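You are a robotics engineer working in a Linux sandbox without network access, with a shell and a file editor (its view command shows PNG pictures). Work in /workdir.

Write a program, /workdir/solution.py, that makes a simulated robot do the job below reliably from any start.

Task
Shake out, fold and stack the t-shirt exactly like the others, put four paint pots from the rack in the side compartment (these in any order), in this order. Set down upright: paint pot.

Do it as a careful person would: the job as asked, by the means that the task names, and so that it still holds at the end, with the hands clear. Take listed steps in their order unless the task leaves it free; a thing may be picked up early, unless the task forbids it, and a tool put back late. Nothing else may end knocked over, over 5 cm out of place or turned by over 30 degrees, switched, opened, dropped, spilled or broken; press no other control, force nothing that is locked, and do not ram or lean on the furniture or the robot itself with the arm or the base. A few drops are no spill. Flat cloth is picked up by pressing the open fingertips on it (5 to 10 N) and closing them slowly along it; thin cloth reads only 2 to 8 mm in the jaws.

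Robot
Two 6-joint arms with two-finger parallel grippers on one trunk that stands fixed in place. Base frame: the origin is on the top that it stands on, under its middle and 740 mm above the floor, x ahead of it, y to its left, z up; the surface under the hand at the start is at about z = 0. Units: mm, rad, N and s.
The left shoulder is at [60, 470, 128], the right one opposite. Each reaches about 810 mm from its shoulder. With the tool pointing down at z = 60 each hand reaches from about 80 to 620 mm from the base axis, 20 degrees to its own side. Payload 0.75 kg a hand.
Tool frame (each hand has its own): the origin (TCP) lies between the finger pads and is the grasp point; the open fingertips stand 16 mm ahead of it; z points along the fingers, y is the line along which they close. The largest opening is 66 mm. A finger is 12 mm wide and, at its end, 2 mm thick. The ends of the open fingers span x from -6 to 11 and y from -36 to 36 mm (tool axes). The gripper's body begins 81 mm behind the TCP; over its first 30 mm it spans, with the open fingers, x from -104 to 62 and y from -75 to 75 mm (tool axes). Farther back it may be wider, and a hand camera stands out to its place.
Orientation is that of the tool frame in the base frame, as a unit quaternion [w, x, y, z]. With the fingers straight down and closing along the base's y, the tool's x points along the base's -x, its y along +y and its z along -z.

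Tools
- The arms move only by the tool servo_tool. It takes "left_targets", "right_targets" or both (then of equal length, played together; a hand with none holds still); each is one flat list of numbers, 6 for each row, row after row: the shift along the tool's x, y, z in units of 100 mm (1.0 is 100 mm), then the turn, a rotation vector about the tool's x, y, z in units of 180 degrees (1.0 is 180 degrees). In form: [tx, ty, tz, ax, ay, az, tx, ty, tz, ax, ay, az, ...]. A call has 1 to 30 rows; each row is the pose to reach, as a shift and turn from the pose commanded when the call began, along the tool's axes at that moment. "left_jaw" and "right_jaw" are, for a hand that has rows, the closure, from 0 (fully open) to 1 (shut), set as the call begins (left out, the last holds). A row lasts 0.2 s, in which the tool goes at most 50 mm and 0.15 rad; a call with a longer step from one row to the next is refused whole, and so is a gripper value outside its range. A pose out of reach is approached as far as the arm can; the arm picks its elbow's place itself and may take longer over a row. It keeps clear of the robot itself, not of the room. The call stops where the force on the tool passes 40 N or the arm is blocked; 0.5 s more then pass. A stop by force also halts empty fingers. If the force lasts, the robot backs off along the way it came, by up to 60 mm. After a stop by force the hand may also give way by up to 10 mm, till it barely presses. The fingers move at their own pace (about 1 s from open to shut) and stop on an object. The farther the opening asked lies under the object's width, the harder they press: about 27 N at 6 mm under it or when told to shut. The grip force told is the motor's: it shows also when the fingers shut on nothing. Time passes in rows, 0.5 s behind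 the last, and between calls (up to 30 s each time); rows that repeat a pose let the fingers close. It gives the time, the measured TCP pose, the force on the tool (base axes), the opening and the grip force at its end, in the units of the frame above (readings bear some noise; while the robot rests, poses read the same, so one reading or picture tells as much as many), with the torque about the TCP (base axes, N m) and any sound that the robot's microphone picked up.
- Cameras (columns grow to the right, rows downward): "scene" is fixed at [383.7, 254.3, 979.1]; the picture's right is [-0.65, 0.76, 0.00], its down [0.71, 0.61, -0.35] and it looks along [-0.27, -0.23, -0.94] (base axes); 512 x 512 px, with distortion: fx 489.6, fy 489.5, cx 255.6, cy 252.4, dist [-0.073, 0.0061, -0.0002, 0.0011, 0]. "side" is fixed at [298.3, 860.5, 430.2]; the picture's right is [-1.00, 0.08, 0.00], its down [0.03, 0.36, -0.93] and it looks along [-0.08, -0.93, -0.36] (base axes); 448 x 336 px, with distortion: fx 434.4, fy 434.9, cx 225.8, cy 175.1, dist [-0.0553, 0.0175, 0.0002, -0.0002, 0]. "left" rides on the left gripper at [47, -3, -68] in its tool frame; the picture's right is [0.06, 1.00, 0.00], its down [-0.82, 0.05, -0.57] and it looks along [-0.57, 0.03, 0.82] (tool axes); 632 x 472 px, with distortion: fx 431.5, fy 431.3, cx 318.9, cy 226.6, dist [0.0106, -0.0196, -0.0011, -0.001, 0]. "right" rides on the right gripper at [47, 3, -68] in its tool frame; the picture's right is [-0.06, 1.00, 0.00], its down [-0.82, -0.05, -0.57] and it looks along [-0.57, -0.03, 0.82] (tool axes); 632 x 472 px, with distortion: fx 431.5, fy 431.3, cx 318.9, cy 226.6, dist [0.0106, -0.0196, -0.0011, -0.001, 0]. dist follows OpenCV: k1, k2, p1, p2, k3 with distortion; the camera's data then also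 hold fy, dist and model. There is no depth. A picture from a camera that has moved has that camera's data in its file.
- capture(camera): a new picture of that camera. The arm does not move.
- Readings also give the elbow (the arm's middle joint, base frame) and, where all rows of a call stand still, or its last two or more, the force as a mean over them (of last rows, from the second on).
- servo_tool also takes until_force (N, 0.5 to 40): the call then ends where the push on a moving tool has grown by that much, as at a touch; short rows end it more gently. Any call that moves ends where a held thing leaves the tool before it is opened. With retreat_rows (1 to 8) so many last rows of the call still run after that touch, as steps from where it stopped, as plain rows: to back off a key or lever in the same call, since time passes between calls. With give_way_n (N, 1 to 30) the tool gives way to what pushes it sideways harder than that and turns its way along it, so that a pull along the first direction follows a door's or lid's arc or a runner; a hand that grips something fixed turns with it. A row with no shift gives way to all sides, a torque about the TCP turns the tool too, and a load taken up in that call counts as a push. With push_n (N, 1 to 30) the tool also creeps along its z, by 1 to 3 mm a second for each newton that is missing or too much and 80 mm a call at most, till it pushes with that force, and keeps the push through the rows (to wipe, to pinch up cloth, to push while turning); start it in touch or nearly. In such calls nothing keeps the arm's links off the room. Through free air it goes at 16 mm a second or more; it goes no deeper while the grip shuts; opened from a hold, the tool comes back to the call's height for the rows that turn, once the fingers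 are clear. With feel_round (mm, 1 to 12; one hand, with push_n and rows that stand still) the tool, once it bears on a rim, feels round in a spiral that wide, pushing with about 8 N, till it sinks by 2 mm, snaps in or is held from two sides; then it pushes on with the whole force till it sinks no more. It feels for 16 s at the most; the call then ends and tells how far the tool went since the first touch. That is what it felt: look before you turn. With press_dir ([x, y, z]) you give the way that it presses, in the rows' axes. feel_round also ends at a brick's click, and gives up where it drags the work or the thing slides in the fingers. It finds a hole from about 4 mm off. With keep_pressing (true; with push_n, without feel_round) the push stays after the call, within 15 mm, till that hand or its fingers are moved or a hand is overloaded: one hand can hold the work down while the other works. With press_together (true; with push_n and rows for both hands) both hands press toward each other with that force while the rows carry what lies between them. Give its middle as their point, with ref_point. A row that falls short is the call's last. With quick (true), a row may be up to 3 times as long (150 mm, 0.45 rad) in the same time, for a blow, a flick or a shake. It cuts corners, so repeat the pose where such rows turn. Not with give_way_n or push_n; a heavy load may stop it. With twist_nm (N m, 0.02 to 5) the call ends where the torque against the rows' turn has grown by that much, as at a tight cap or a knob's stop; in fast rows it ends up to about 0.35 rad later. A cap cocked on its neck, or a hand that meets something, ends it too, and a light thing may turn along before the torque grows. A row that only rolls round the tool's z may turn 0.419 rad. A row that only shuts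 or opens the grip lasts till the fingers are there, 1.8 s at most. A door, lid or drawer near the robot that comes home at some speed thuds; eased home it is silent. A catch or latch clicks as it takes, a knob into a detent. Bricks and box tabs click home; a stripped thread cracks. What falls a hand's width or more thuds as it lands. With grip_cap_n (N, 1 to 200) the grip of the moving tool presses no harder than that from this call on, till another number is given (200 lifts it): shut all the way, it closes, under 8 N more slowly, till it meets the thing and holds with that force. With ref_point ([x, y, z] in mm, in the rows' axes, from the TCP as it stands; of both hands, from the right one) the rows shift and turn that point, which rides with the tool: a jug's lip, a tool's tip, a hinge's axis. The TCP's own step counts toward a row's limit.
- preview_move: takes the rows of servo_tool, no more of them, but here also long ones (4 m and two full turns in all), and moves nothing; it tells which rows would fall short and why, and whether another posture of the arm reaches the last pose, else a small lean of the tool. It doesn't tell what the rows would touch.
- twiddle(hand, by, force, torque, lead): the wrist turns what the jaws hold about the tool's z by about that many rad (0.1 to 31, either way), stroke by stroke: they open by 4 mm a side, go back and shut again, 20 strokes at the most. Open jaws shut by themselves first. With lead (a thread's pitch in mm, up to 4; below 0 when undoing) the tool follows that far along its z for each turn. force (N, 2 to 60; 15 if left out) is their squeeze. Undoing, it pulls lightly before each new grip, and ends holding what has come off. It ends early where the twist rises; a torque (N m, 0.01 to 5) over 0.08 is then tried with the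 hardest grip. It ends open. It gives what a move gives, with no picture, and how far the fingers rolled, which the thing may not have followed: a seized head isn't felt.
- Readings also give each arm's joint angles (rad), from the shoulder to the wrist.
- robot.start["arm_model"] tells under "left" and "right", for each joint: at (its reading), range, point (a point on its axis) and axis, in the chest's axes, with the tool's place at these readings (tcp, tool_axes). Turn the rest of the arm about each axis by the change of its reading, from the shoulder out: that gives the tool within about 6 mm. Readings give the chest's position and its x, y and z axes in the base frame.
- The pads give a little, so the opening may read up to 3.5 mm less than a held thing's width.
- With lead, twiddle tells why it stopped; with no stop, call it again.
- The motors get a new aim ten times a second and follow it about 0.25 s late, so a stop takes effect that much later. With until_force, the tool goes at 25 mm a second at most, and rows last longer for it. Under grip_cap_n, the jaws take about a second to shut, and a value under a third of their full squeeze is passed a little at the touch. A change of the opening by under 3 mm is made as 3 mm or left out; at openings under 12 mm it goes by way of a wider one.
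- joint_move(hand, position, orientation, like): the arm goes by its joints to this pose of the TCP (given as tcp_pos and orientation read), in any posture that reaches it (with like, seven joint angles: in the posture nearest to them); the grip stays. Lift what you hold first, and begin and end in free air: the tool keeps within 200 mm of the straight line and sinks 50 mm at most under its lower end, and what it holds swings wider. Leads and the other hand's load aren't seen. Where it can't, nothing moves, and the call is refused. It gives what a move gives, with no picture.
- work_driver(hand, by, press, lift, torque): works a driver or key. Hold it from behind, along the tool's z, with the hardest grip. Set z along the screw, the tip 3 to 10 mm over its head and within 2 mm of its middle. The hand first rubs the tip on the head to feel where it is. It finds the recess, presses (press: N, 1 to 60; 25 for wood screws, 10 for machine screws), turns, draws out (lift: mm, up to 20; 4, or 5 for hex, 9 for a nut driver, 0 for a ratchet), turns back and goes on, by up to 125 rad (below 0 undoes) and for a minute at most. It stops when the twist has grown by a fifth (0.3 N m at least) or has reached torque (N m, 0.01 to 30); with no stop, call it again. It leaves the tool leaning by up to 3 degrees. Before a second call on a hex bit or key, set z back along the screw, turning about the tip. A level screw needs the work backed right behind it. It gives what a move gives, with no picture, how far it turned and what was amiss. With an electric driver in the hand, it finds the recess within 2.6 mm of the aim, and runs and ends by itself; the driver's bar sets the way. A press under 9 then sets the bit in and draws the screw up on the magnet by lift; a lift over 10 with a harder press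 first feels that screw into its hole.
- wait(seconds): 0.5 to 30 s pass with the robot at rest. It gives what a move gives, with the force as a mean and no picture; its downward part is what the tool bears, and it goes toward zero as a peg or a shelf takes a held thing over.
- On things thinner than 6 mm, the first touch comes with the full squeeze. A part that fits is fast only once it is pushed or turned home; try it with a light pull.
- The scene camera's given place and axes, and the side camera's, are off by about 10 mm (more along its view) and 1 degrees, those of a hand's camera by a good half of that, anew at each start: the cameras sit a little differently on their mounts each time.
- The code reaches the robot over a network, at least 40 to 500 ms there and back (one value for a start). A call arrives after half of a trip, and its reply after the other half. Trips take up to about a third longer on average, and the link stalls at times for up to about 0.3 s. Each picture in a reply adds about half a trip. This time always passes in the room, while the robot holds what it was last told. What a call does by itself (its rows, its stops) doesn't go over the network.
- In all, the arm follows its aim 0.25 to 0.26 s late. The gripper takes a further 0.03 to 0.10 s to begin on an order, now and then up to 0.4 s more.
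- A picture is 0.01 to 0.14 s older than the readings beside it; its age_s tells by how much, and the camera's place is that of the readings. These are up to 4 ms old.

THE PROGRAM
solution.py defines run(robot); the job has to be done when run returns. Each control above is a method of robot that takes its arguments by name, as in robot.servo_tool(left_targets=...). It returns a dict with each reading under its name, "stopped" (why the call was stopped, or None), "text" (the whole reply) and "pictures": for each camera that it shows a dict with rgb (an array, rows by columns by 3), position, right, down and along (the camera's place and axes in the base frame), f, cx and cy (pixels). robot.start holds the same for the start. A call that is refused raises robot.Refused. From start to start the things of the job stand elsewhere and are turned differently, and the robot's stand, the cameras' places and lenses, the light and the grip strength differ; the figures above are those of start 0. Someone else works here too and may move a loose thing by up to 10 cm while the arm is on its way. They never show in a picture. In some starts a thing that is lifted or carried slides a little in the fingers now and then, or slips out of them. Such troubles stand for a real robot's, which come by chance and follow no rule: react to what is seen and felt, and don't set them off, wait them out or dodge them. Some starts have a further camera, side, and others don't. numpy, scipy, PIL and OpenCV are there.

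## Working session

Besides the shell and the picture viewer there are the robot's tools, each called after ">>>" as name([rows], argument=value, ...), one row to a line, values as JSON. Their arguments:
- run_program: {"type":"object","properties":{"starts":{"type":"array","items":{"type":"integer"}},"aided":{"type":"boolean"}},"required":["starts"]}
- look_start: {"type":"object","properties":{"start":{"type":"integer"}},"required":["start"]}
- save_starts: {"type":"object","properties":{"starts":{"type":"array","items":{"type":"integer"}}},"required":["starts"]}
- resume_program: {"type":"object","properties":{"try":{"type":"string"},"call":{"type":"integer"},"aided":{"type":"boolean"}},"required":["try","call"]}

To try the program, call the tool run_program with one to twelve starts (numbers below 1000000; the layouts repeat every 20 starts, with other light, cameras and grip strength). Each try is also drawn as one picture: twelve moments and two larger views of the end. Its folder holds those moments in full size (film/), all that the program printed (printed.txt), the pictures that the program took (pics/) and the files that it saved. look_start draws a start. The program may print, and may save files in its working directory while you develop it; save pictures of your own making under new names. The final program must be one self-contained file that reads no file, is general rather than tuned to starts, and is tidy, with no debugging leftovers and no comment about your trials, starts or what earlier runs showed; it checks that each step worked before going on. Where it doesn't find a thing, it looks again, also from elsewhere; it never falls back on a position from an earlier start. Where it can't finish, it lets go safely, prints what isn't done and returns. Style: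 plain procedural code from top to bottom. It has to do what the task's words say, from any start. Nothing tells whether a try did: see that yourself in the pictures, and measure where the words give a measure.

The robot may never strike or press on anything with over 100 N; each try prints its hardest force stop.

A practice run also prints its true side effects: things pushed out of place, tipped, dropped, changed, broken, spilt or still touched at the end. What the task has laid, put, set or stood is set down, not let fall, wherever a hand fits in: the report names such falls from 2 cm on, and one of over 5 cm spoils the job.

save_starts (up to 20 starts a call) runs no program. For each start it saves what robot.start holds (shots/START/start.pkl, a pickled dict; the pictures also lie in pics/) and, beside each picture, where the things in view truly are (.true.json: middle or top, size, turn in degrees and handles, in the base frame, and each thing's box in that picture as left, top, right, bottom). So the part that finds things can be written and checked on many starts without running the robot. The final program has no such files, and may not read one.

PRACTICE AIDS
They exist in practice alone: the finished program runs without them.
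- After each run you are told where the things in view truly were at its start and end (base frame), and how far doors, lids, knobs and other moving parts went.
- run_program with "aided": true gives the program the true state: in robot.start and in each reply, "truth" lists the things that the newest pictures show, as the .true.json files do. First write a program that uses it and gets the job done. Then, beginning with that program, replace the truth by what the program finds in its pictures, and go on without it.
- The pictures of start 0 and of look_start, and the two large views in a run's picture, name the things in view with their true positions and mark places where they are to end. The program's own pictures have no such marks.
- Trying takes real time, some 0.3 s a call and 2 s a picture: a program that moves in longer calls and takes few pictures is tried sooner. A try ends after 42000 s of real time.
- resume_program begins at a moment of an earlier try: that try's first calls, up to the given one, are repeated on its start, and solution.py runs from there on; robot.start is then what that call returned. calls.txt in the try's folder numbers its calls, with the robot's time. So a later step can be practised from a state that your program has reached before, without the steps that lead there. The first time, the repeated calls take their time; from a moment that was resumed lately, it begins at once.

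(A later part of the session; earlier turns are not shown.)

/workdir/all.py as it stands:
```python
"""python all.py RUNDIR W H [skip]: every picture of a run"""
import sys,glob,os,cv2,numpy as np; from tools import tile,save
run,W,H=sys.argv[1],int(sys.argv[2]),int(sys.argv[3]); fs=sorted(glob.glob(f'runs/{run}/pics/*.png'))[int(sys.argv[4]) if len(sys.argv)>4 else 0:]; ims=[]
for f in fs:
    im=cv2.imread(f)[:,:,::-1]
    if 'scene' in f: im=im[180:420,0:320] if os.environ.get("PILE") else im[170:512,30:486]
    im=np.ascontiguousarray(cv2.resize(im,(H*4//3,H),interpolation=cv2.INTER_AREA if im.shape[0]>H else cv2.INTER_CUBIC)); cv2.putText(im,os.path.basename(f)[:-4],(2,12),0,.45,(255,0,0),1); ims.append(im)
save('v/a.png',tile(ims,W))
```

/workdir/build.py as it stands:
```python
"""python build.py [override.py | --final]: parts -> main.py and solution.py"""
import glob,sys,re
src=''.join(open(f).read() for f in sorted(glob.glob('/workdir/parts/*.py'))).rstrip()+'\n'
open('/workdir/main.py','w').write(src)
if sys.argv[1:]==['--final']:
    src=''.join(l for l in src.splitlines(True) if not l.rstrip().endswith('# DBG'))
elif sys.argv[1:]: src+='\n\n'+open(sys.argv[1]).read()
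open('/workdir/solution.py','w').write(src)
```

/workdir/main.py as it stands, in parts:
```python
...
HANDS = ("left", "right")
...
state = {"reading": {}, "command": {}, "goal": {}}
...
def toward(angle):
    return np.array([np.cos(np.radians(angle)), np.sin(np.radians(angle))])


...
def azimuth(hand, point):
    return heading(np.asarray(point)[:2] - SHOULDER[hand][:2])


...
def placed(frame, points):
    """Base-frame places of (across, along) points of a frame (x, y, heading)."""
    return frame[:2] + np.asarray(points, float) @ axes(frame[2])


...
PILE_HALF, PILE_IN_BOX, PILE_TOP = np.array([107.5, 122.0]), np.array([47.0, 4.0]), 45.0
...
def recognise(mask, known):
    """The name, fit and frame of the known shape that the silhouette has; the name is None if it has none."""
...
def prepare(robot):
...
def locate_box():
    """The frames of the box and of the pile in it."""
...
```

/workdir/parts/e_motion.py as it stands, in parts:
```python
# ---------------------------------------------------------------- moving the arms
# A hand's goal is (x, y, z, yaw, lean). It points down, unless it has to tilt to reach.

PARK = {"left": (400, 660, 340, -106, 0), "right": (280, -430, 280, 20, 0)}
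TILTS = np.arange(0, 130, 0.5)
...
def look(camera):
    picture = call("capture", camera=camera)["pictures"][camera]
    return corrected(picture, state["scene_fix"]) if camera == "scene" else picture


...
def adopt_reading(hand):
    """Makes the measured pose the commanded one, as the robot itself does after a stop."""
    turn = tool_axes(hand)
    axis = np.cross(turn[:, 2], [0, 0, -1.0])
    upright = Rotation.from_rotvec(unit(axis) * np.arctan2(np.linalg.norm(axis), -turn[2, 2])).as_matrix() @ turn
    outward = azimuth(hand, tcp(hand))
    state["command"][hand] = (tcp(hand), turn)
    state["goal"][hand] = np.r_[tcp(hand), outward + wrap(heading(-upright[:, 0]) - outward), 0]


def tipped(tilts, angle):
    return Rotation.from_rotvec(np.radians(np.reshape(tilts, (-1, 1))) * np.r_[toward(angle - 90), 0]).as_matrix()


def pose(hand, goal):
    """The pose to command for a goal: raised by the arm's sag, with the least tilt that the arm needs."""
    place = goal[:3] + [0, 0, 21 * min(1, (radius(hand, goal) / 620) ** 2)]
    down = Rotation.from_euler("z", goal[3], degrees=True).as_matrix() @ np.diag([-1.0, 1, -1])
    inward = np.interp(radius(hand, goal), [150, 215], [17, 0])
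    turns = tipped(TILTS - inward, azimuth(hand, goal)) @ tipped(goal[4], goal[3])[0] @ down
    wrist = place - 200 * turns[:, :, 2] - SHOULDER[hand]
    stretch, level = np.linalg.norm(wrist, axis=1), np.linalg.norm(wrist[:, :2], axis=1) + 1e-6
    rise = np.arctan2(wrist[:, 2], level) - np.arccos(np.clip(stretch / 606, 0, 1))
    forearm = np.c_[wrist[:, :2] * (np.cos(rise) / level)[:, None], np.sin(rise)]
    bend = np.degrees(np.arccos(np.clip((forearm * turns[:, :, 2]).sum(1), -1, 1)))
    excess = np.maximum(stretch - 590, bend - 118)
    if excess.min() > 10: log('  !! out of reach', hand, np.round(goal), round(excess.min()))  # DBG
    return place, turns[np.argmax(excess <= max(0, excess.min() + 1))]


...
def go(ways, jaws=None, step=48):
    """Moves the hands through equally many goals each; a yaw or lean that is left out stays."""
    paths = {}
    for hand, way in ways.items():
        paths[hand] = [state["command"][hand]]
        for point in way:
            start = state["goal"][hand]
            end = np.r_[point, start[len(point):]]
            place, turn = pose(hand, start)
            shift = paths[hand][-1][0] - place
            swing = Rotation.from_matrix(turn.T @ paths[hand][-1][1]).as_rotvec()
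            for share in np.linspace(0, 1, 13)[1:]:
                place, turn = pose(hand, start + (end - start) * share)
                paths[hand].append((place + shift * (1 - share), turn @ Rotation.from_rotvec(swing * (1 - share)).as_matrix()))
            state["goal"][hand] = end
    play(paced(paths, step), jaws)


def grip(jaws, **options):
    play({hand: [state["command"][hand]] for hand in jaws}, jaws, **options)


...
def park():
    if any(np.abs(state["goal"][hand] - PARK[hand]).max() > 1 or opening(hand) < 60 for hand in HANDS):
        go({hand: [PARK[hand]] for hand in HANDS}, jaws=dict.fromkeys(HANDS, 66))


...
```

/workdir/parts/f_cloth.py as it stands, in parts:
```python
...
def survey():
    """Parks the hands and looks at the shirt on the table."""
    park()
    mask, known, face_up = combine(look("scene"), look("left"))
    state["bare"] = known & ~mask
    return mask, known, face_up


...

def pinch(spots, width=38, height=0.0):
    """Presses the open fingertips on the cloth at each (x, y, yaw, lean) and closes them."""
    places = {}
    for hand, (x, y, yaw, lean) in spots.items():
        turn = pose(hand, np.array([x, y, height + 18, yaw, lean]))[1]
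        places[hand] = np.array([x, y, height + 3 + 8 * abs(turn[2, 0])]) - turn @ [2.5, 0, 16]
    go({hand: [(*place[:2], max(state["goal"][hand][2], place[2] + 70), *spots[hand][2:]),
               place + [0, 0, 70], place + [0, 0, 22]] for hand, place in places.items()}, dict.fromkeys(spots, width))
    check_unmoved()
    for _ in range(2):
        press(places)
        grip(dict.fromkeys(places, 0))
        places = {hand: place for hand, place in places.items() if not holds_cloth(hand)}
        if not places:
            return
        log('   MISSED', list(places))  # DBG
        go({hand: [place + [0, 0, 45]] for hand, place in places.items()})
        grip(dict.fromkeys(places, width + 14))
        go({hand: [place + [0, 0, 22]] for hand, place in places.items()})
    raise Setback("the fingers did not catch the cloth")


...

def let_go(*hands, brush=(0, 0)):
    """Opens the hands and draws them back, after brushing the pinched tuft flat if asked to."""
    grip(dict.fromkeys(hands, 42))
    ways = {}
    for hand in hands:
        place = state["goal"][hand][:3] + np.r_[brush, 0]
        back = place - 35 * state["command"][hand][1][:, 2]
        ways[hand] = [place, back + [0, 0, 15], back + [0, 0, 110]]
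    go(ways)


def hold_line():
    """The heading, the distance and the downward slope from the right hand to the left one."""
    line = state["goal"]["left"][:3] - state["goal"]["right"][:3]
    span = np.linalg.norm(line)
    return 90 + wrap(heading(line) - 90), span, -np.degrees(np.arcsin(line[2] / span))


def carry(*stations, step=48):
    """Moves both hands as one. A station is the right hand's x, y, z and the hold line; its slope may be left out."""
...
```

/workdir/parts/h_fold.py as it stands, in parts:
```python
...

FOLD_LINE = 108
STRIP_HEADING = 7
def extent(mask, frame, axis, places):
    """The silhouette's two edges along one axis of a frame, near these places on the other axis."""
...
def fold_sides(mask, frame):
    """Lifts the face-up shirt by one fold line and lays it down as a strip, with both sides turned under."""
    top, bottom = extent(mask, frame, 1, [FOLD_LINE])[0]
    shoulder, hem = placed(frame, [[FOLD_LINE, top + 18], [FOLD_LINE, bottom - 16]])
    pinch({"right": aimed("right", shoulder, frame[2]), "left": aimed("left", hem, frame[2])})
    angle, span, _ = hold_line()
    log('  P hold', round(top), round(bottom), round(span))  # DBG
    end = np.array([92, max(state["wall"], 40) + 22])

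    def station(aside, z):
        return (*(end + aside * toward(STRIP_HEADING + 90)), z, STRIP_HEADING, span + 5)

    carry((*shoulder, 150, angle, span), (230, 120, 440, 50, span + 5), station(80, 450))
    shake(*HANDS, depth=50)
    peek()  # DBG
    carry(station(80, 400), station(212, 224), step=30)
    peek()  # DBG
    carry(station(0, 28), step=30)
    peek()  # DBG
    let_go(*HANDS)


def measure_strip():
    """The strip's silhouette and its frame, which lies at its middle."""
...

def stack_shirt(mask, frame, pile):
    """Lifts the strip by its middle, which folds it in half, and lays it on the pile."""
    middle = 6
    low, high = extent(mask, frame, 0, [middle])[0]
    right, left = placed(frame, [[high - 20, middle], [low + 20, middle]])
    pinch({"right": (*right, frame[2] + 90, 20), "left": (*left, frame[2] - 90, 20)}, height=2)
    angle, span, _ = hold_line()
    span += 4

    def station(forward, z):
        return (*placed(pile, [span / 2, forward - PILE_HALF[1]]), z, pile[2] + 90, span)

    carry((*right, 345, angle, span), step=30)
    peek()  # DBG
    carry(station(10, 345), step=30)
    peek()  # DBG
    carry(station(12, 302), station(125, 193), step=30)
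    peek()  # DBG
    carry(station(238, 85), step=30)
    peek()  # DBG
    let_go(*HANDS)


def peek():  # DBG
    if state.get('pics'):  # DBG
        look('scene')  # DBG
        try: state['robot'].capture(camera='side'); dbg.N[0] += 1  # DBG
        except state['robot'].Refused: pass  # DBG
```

```bash
cd /workdir; cut -c1-170 runs/018_start6/log.txt | grep -v "cap left" | tail -n +6; PILE=1 python all.py 018_start6 4 350 4
```

```text
  strip [255.6 203.5   5.6] True length 493.32 [-121.7  119.7 -118.6  116.8 -116.9  116.4 -117.3  116.1 -114.7  115.2] [-233.4  233.6 -243.9  235.1 -232.8  239.6 -240.4  
#6[3s] servo t=143.8  | l [251 304  51] e=[-1  0  5] F=[1 0 4] w=38.1 | r [273 102  57] e=[ 1 -3 11] F=[0 1 3] w=37.8
#7 cap scene TRUE [[508, 150, 2], [475, 281, 2], [109, 197, 1], [127, 199, 7]] [24, 171, 2] 0.61 30.0
   changed 0.0
#8[6s] servo t=145.5  | l [252 303  22] e=[-1  0  4] F=[ 0 -1  5] w=38.1 | r [273 104  26] e=[ 3 -3 18] F=[-1 -1  7] w=37.8
   press ('right', [1.8, -0.3, 2.1], 4.1) ('left', [0.1, -0.2, -1.8], 1.5)
#9[16s] servo t=146.5  | l [252 303  21] e=[ 0 -1  4] F=[0 0 8] w=37.8 | r [273 104  26] e=[ 3 -3 17] F=[ 0 -4  6] w=37.8
   press ('right', [1.7, -0.3, 1.9], 2.9) ('left', [0.6, -0.8, -2.9], 4.6)
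#10[14s] servo t=147.5  | l [252 303  21] e=[ 0 -1  4] F=[-1  0  9] w=37.8 | r [273 105  25] e=[ 3 -2 22] F=[-2 -8  9] w=37.8
   press ('right', [1.9, 0.9, 1.7], 6.6) ('left', [0.6, -0.8, -2.9], 5.5)
#11[68s] servo t=153.2  | l [253 303  20] e=[0 0 4] F=[1 0 5] w=2.6 | r [267 108  24] e=[-3  1 22] F=[-3 -6  8] w=2.2
#12[24s] servo t=156.5  | l [252 308 340] e=[-1  0 -5] F=[-4  1 -6] w=2.6 | r [271 116 335] e=[  0   9 -10] F=[ 4 10  2] w=2.2
#13 cap scene TRUE [[336, 120, 80], [286, 356, 105], [263, 296, 124], [269, 151, 128]] [243, 200, 74] 0.16 341.0
#15[27s] servo t=160.8  | l [255 -97 352] e=[1 0 7] F=[-4 11 -6] w=2.6 | r [ 254 -297  345] e=[4 2 0] F=[4 4 4] w=2.2
#16 cap scene TRUE [[308, -313, 74], [315, -81, 119], [279, -86, 131], [264, -269, 128]] [230, -195, 78] 0.16 350.0
#18[21s] servo t=163.8  | l [368 -98 201] e=[-1  1  8] F=[-8 14 -5] w=2.6 | r [ 363 -300  197] e=[-3  1  4] F=[-1  0  2] w=2.2
#19 cap scene TRUE [[321, -306, 29], [313, -79, 35], [294, -88, 42], [267, -268, 51]] [230, -196, 9] 0.26 197.0
#21[27s] servo t=166.9  | l [ 478 -102   90] e=[-4 -1  5] F=[-12  13   0] w=2.6 | r [ 471 -302   90] e=[-7  0  5] F=[-10   0   0] w=2.2
#22 cap scene TRUE [[320, -303, 27], [314, -79, 33], [301, -85, 40], [283, -272, 59]] [235, -206, 48] 0.37 90.0
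#24[18s] servo t=169.0  | l [ 478 -102   91] e=[-3 -1  6] F=[-9  9  0] w=42.2 | r [ 472 -303   90] e=[-6 -1  4] F=[-8 -1  0] w=42.2
#25[11s] servo t=170.7  | l [474 -80 207] e=[  1  -2 -13] F=[-1 -1 -4] w=42.2 | r [ 478 -312  221] e=[ 0  2 -7] F=[-1  0 -4] w=42.2
#26[2s] servo t=174.8  | l [401 659 342] e=[ 1 -1  2] F=[-9 -6 -9] w=65.9 | r [ 282 -428  278] e=[ 2  2 -2] F=[6 1 3] w=65.9
#27 cap scene TRUE [[321, -303, 27], [314, -79, 34], [301, -85, 40], [282, -272, 59]] [235, -206, 47] 0.38 77.0
#29[2s] servo t=177.5  | l [401 659 342] e=[ 1 -1  2] F=[-5 -5 -5] w=65.9 | r [ 299 -191  330] e=[-1 -1  0] F=[-6 -8 -8] w=65.9
#30 cap right TRUE [[321, -303, 27], [314, -79, 34], [301, -85, 40], [282, -272, 59]] [235, -206, 47] 0.38 77.0
#31[1s] servo t=179.5  | l [401 659 342] e=[ 1 -1  2] F=[-6 -3 -4] w=65.9 | r [ 149 -198  229] e=[-1  2 -1] F=[0 8 4] w=65.9
#32 cap right TRUE [[321, -303, 27], [314, -79, 34], [301, -85, 40], [282, -272, 59]] [235, -206, 47] 0.38 77.0
```

View /workdir/v/a.png

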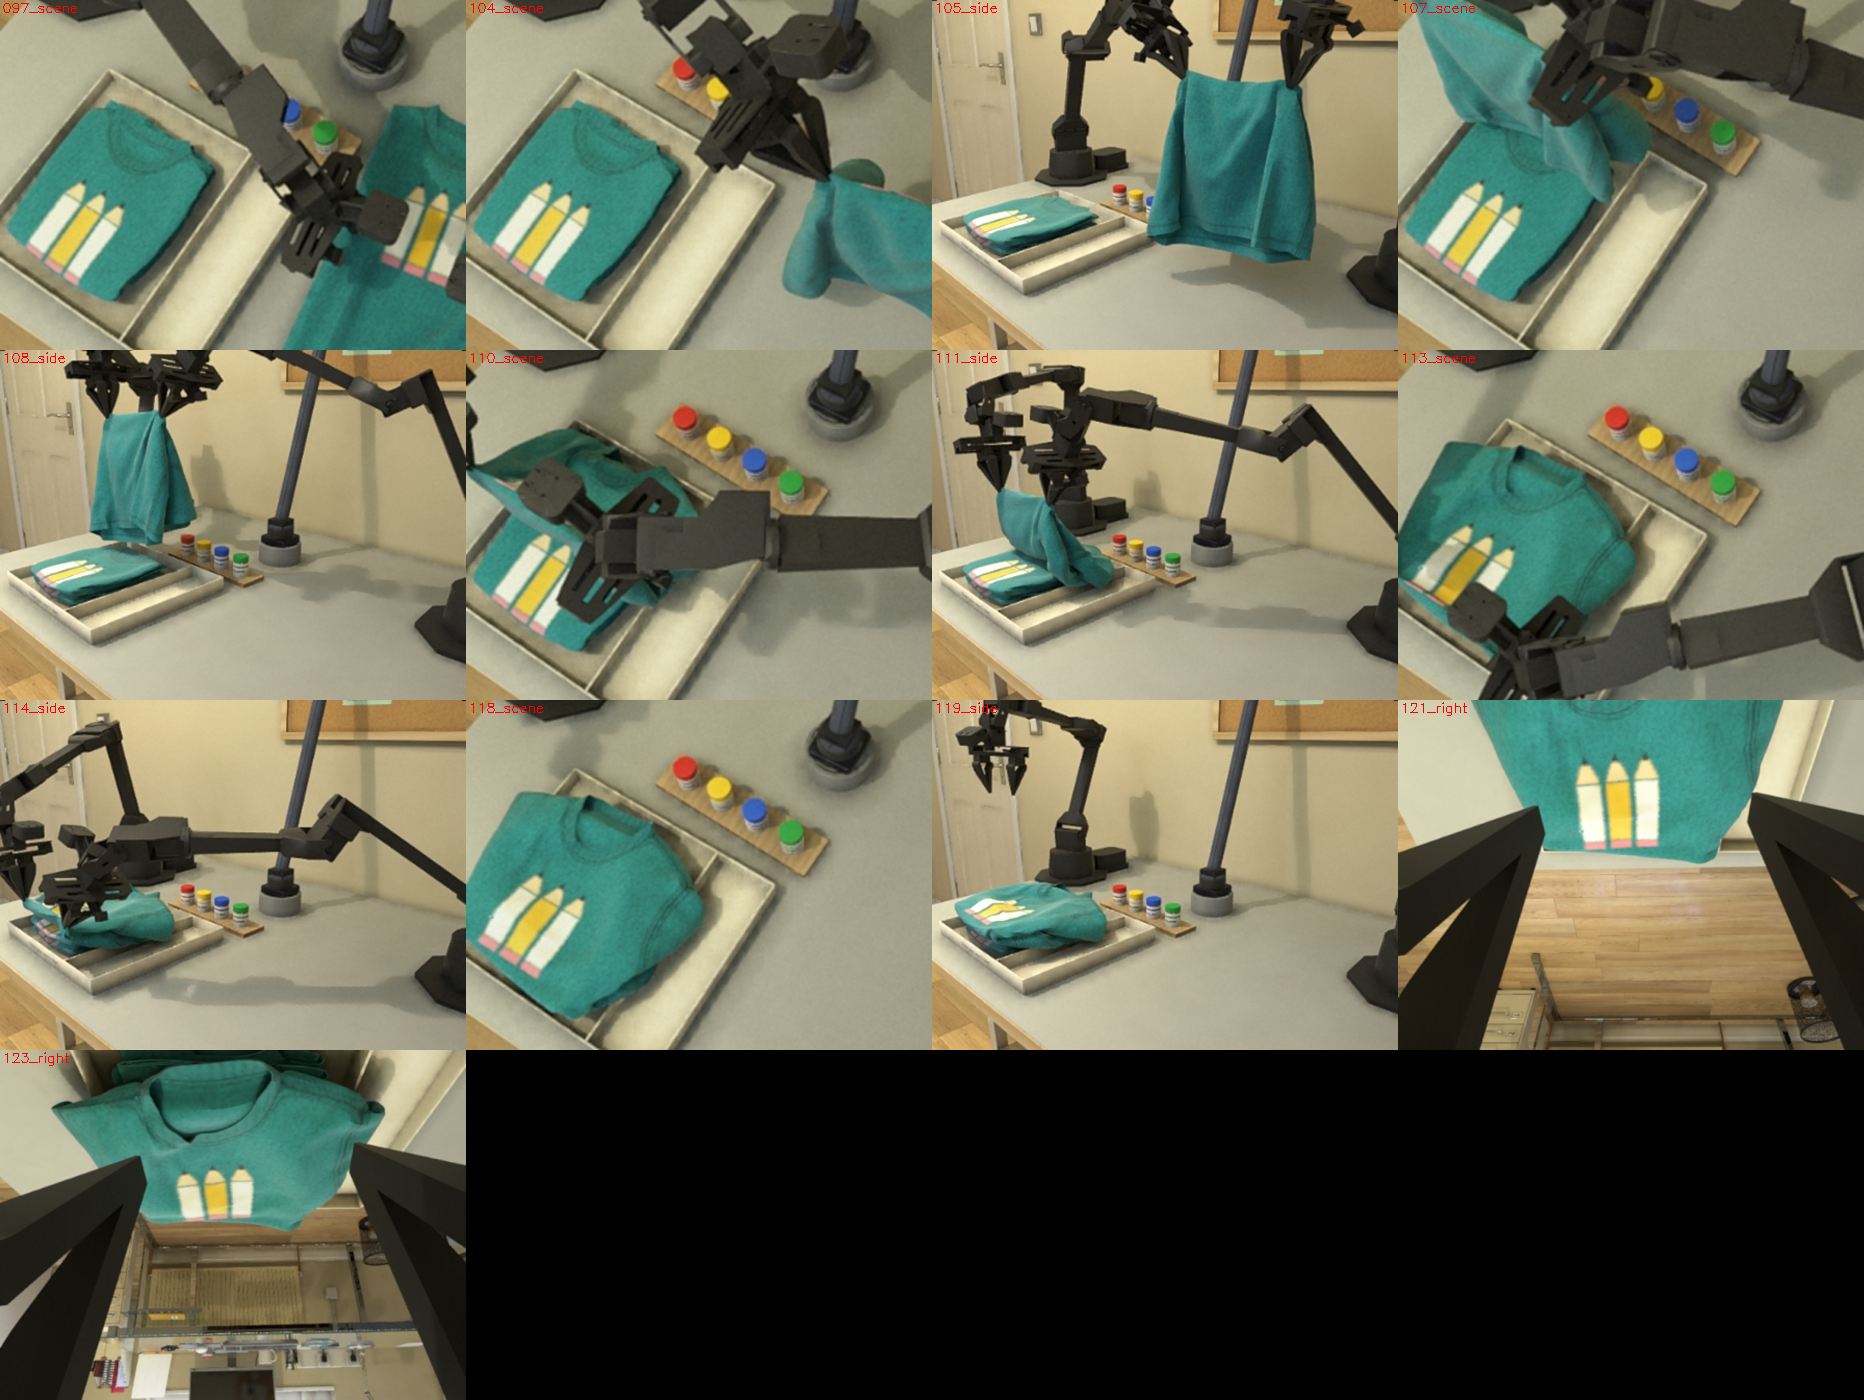

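```bash
cd /workdir
ls runs/009_start0/pics | grep png | tr '\n' ' '; grep -n "w=" runs/009_start0/log.txt | tail -16 | cut -c1-170; echo; grep -n "w=" runs/008_start0/log.txt | tail -12 | cut -c1-170; PILE=1 python all.py 009_start0 4 330 16
```

```text
094_left.png 097_scene.png 102_scene.png 104_scene.png 105_left.png 106_side.png 111_scene.png 112_left.png 118_scene.png 120_scene.png 121_left.png 122_side.png 126_scene.png 127_left.png 128_scene.png 133_side.png 134_scene.png 136_side.png 138_side.png 139_scene.png 141_side.png 142_scene.png 144_side.png 145_scene.png 149_scene.png 150_left.png 151_side.png 27:#20[54s] t=166.6  | l [224 564  18] e=[1 1 2] a=0 F=[0 0 8] w=3.0 | r [ 65 240  19] e=[ 8  0 20] a=1 F=[ 0 -8  6] w=3.2
29:#22[21s] t=169.9  | l [281 546  37] e=[-5 -1  1] a=1 F=[-3  0  0] w=2.8 | r [300 192  45] e=[-4 -2  9] a=1 F=[-2 -4  2] w=3.2
33:#26[12s] t=172.0  | l [282 546  37] e=[-4 -1  1] a=1 F=[ 0 -2  0] w=41.8 | r [300 191  40] e=[-4 -3  4] a=2 F=[ -8 -21   0] w=42.2
34:#27[8s] t=173.4  | l [283 546 174] e=[-3  0 -6] a=1 F=[ 0  1 -3] w=41.8 | r [295 174 162] e=[ -2   1 -11] a=3 F=[ 4 11 -1] w=42.2
35:#28[3s] t=178.6  | l [401 659 341] e=[ 1 -1  1] a=1 F=[-9 -6 -9] w=66.0 | r [ 282 -429  279] e=[ 2  1 -1] a=1 F=[5 1 3] w=66.0
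40:#32[3s] t=183.8  | l [359 115  52] e=[-1  2  9] a=1 F=[1 0 2] w=45.8 | r [198 145  60] e=[ 2 -3 15] a=1 F=[0 1 3] w=46.0
41:#33[4s] t=184.9  | l [360 113  20] e=[ 0  3 10] a=0 F=[0 0 5] w=46.0 | r [196 145  18] e=[ 3 -6 14] a=1 F=[ -4 -21   4] w=46.0
43:#34[6s] t=185.7  | l [361 112  19] e=[ 1  2 13] a=0 F=[ 2  0 10] w=46.2 | r [197 149  18] e=[ 4 -1 21] a=0 F=[2 3 8] w=46.0
45:#35[16s] t=187.5  | l [355 110  19] e=[-5 -1 12] a=1 F=[-1  0 10] w=4.0 | r [201 148  17] e=[ 8 -2 21] a=1 F=[ 0 -3  7] w=4.2
48:#38[30s] t=191.5  | l [356  88 558] e=[-2 -2  8] a=1 F=[0 0 9] w=4.0 | r [217 143 536] e=[ 25  13 -14] a=5 F=[ 8 18 11] w=4.2
50:#40[43s] t=195.8  | l [ 255 -100  554] e=[ 3 -5  4] a=2 F=[ -4  12 -11] w=4.0 | r [ 254 -261  548] e=[ 2  6 -2] a=1 F=[ 0  1 -4] w=3.8
53:#43[27s] t=199.7  | l [486 -99 268] e=[-4 -3  5] a=2 F=[-5  4  0] w=4.0 | r [ 487 -262  266] e=[-3  5  3] a=2 F=[-16  -5 -10] w=3.6
56:#46[25s] t=202.5  | l [293 -95  91] e=[-4  0 13] a=1 F=[-4  7  0] w=3.8 | r [ 297 -263   83] e=[0 4 5] a=1 F=[2 2 3] w=3.6
59:#49[20s] t=204.4  | l [292 -96  90] e=[-5 -1 12] a=1 F=[  4 -12   2] w=41.8 | r [ 295 -266   80] e=[-2  1  2] a=1 F=[2 1 2] w=41.6
60:#50[13s] t=205.8  | l [293 -88 213] e=[-1 -1 -9] a=4 F=[ 1 -2 -3] w=41.8 | r [ 293 -267  215] e=[-4  0 -8] a=2 F=[-1  0 -5] w=41.6
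61:#51[6s] t=210.2  | l [400 660 342] e=[0 0 2] a=1 F=[-9 -5 -8] w=65.8 | r [ 279 -429  274] e=[-1  1 -6] a=2 F=[ 0  0 -4] w=65.6

36:#28[12s] t=178.6  | l [282 546 175] e=[-4  0 -6] a=1 F=[ 0  0 -4] w=41.8 | r [293 173 165] e=[-3  1 -8] a=3 F=[ 6 19  1] w=42.2
37:#29[4s] t=183.9  | l [401 659 342] e=[ 1 -1  2] a=1 F=[-9 -6 -9] w=66.0 | r [ 281 -428  278] e=[ 1  2 -2] a=1 F=[4 2 1] w=66.0
42:#33[3s] t=189.1  | l [356 103  55] e=[0 3 9] a=1 F=[1 0 2] w=49.8 | r [183 130  56] e=[-5 -2 10] a=1 F=[ -2 -13   0] w=50.0
43:#34[7s] t=190.0  | l [357 102  22] e=[ 2  3 10] a=1 F=[ 4 -1  7] w=50.0 | r [189 130  20] e=[-5 -4 12] a=2 F=[ -3 -18   4] w=50.4
45:#35[62s] t=195.6  | l [357 102  22] e=[1 3 9] a=1 F=[-3  4  5] w=5.6 | r [191 133  20] e=[-3 -2 11] a=1 F=[-1 -9  2] w=3.2
48:#38[36s] t=199.9  | l [358  74 546] e=[ 8 -5 -4] a=3 F=[ 0  0 -2] w=2.8 | r [195 131 542] e=[ 7 15 -8] a=3 F=[ 1 11  4] w=3.0
50:#40[35s] t=204.6  | l [ 256 -105  555] e=[ 4 -6  5] a=2 F=[-4 11 -9] w=2.8 | r [ 256 -262  550] e=[4 3 0] a=1 F=[ 4  5 13] w=2.8
53:#43[22s] t=208.1  | l [ 490 -101  278] e=[ 0 -2  3] a=2 F=[-5  5  0] w=2.8 | r [ 488 -264  278] e=[-2  1  3] a=2 F=[-15  -3  -8] w=2.8
56:#46[27s] t=211.2  | l [286 -96  89] e=[ 2  3 11] a=1 F=[ 3 -3  3] w=2.8 | r [ 286 -267   84] e=[ 1 -2  6] a=1 F=[1 0 4] w=2.8
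59:#49[20s] t=213.2  | l [287 -96  88] e=[ 2  3 10] a=1 F=[ 1 -4  1] w=41.8 | r [ 285 -266   82] e=[ 0 -1  4] a=1 F=[1 0 5] w=41.6
60:#50[12s] t=214.5  | l [283 -90 211] e=[ -2  -2 -10] a=4 F=[ 0 -1 -5] w=41.8 | r [ 282 -278  214] e=[-3 -1 -7] a=2 F=[-1  1 -5] w=41.8
61:#51[4s] t=218.3  | l [400 659 340] e=[ 0 -1  0] a=1 F=[-9 -6 -8] w=65.8 | r [ 278 -428  276] e=[-2  2 -4] a=1 F=[-5  0 -6] w=65.8
```

View /workdir/v/a.png

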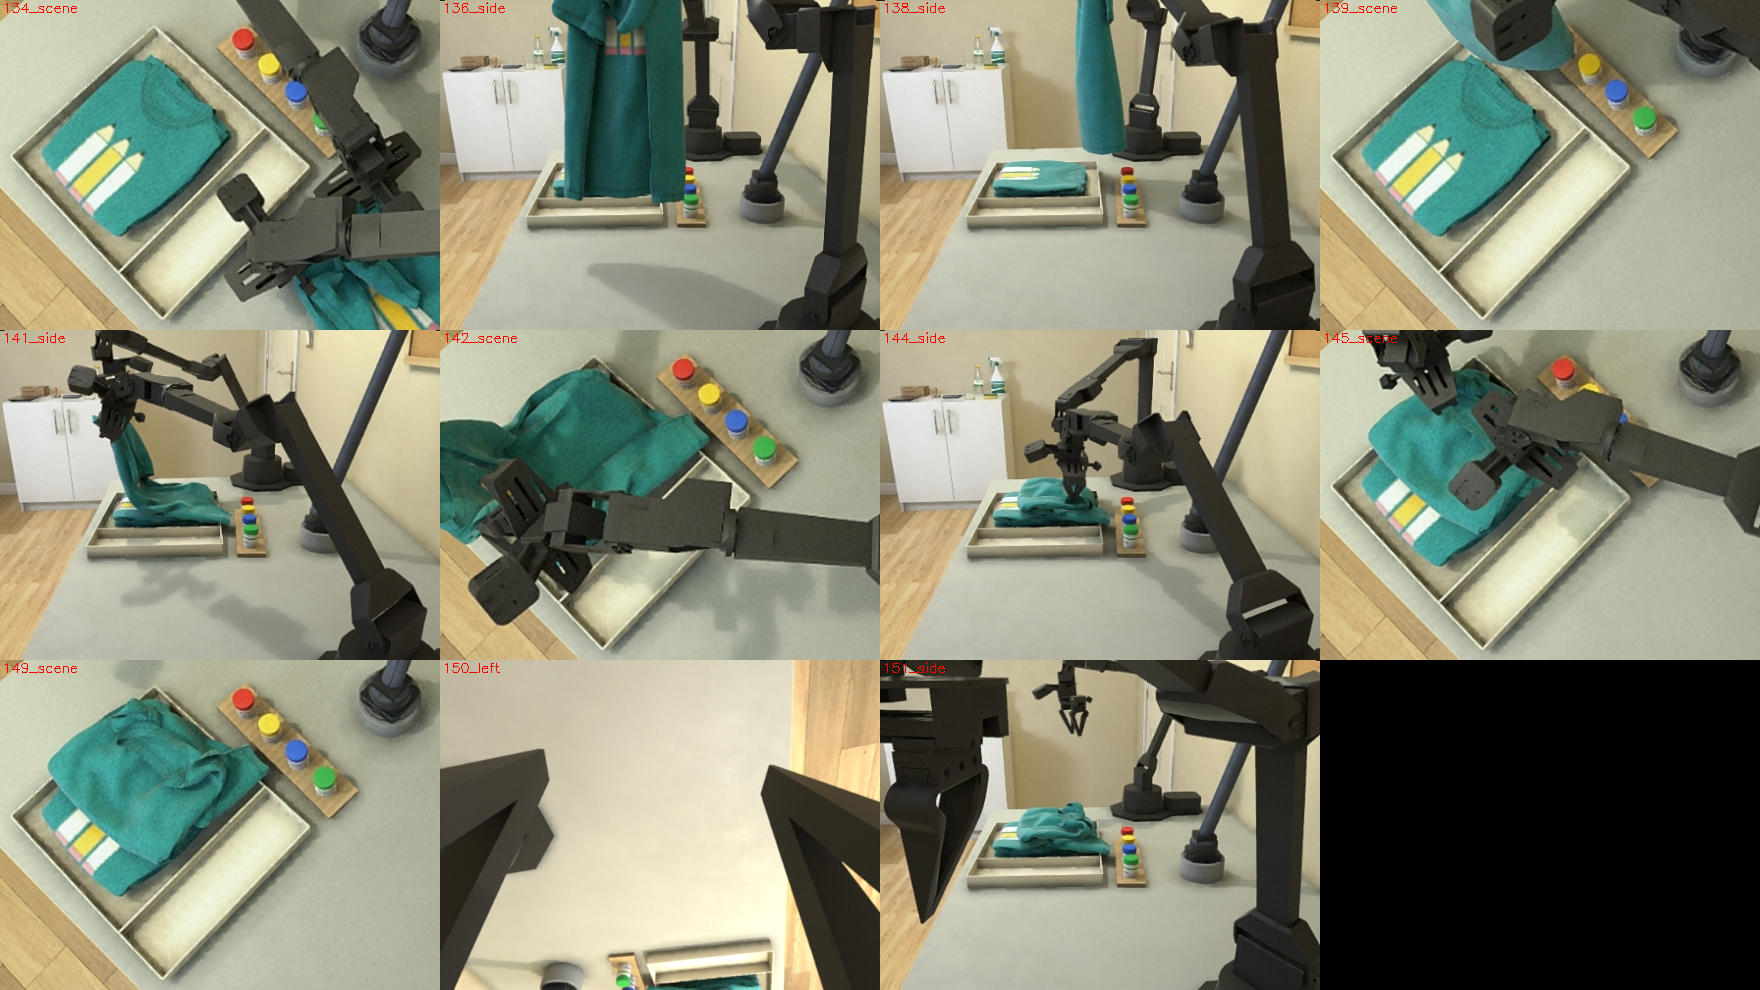

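```bash
cd /workdir && python - <<'E'
p='parts/e_motion.py'; s=open(p).read()
s=s.replace("(x, y, z, yaw, lean). It points down, unless it has to tilt to reach.","(x, y, z, yaw, lean, roll). It points down, tipped by lean toward its yaw and by roll\n# to the right of that, and further outward if it has to be to reach.")
s=s.replace('(400, 660, 340, -106, 0), "right": (280, -430, 280, 20, 0)','(400, 660, 340, -106, 0, 0), "right": (280, -430, 280, 20, 0, 0)')
s=s.replace("- outward), 0]","- outward), 0, 0]")
s=s.replace("    turns = tipped(TILTS - inward, azimuth(hand, goal)) @ tipped(goal[4], goal[3])[0] @ down","    down = tipped(goal[5], goal[3] - 90)[0] @ tipped(goal[4], goal[3])[0] @ down\n    turns = tipped(TILTS - inward, azimuth(hand, goal)) @ down")
s=s.replace("a yaw or lean that is left out stays","angles that are left out stay")
open(p,'w').write(s)
p='parts/f_cloth.py'; s=open(p).read()
s=s.replace("height + 18, yaw, lean]","height + 18, yaw, lean, 0]")
s=s.replace("def pinch(spots, width=38, height=0.0):","def pinch(spots, width=38, height=0.0, slide=None):")
s=s.replace('''        grip(dict.fromkeys(places, 0))
''','''        if slide:
            go({hand: [state["goal"][hand][:3] + np.r_[slide[hand], 0]] for hand in places}, dict.fromkeys(places, 0), step=7)
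        grip(dict.fromkeys(places, 0))
''')
s=s.replace("def let_go(*hands, brush=(0, 0)):","def let_go(*hands, brush=(0, 0), width=42):").replace("grip(dict.fromkeys(hands, 42))","grip(dict.fromkeys(hands, width))")
open(p,'w').write(s)
p='parts/h_fold.py'; s=open(p).read()
a=s.index('def stack_shirt'); b=s.index('def peek')
s=s[:a]+'''def stack_shirt(mask, frame, pile):
    """Lifts the strip by its shoulders, lays its lower half on the pile and folds the upper half back over it."""
    low, high = extent(mask, frame, 0, [-190])[0]
    acrosses = [high - 20, low + 20]
    right, left = placed(frame, np.c_[acrosses, extent(mask, frame, 1, acrosses)[:, 0] + 12])
    along = toward(frame[2])
    pinch({"right": (*right, frame[2] + 90, 18), "left": (*left, frame[2] - 90, 18)}, width=40, slide=dict.fromkeys(HANDS, 14 * along))
    angle, span, _ = hold_line()
    log('  D hold', right, left, round(span))  # DBG

    def station(forward, z):
        return (*placed(pile, [span / 2, forward - PILE_HALF[1]]), z, pile[2] + 90, span)

    carry((*(right + 90 * along), 170, angle, span), (*(right + 230 * along), 400, angle, span),
          (*(right + 260 * along - [0, 30]), 530, angle, span), step=36)
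    peek()  # DBG
    carry(station(50, 540), step=36)
    peek()  # DBG
    carry(station(50, 508), station(235, 315), station(250, 280), step=30)
    peek()  # DBG
    carry(station(150, 200), step=30)
    rolls = {"right": 38, "left": -38}
    end = dict(zip(("right", "left"), placed(pile, [[span / 2, 30 - PILE_HALF[1]], [-span / 2, 30 - PILE_HALF[1]]])))
    go({hand: [(*end[hand], 84, *state["goal"][hand][3:5], rolls[hand])] for hand in HANDS}, step=30)
    peek()  # DBG
    let_go(*HANDS, width=26)


'''+s[b:]
s=s.replace('FOLD_LINE = 108','FOLD_LINE = 104').replace('station(212, 224)','station(204, 214)').replace('end = np.array([92, max(state["wall"], 40) + 22])','end = np.array([115, max(state["wall"], 40) + 28])')
open(p,'w').write(s)
E
cat > o_a.py <<'E'
def inspect():
    park(); peek(); go({'right': [(200, -200, 260, 0, 20)]}); look('right')
def run(robot):
    prepare(robot); box, pile = locate_box()
    mask, known, face_up = survey(); name, fit, frame = recognise(mask, known); log('ROUND', name, fit, frame)
    if name == 'flat': fold_sides(mask, frame)
    mask, frame = measure_strip(); state['pics'] = True
    stack_shirt(mask, frame, pile); inspect()
E
python build.py o_a.py; python dry.py 017_start6 087 0
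```

```text
robot time 40.8
BOX [ 360.6 -152.7   -0.9] pile [ 365.9 -199.7    1.9] wall 18.3
   fits {'flat': 0.62, 'by the sleeves': 0.62, 'by sleeve +1': 0.71, 'by sleeve -1': 0.72}
ROUND None 0.72 [368.9 323.4 236.2]
  strip [255.7 203.6   5.5] True length 493.51 [-121.7  119.7 -118.5  116.9 -116.8  116.4 -117.3  116.1 -114.6  115.2] [-233.5  234.9 -244.   235.  -232.9  239.5 -240.5  242.5 -236.3  246.1]
   changed 0.0
  D hold [50.3 83.4] [ 31.5 283.9] 205
```

>>> resume_program(try="011_start6", call=44, aided=true)

```text
start 6: the program ran to its end; ended at 174 s after 45 calls; force stops 0; side effects: none; picture: runs/019_start6/film.png
truly, at the start (base frame, mm): teal t-shirt middle [318.0, 334.0, 30.0], its own corners (two of the hem, then the upper outer ends) [[272.0, 268.0, 2.0], [341.0, 314.0, 5.0], [394.0, 293.0, 1.0], [216.0, 312.0, 1.0]], the middle of its top edge [374.0, 418.0, 9.0], 17% lying open; paint pot middle [138.0, -172.0, 30.0], turned 87.0 degrees; side compartment top [362.0, -26.0, 4.0], turned 89.0 degrees; paint pot middle [148.0, 8.0, 30.0], turned 87.0 degrees; paint pot middle [145.0, -52.0, 30.0], turned 87.0 degrees; paint pot middle [141.0, -112.0, 30.0], turned 87.0 degrees; gift box middle [360.0, -152.0, 15.0], turned 89.0 degrees; folded t-shirt middle [362.0, -199.0, 35.0], turned 89.0 degrees; folded t-shirt middle [357.0, -199.0, 14.0], turned 88.0 degrees; rack middle [143.0, -82.0, 5.0], turned 87.0 degrees
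truly, at the end (base frame, mm): teal t-shirt middle [393.0, -200.0, 57.0], its own corners (two of the hem, then the upper outer ends) [[333.0, -239.0, 47.0], [346.0, -104.0, 52.0], [388.0, -127.0, 74.0], [439.0, -336.0, 1.0]], the middle of its top edge [276.0, -215.0, 47.0], 33% lying open; paint pot middle [138.0, -172.0, 30.0], turned 87.0 degrees; side compartment top [362.0, -26.0, 4.0], turned 89.0 degrees; paint pot middle [148.0, 8.0, 30.0], turned 87.0 degrees; paint pot middle [145.0, -52.0, 30.0], turned 87.0 degrees; paint pot middle [141.0, -112.0, 30.0], turned 87.0 degrees; folded t-shirt middle [362.0, -199.0, 35.0], turned 89.0 degrees; rack middle [143.0, -82.0, 5.0], turned 87.0 degrees; folded t-shirt middle [356.0, -199.0, 14.0], turned 88.0 degrees; gift box middle [360.0, -152.0, 15.0], turned 89.0 degrees
```

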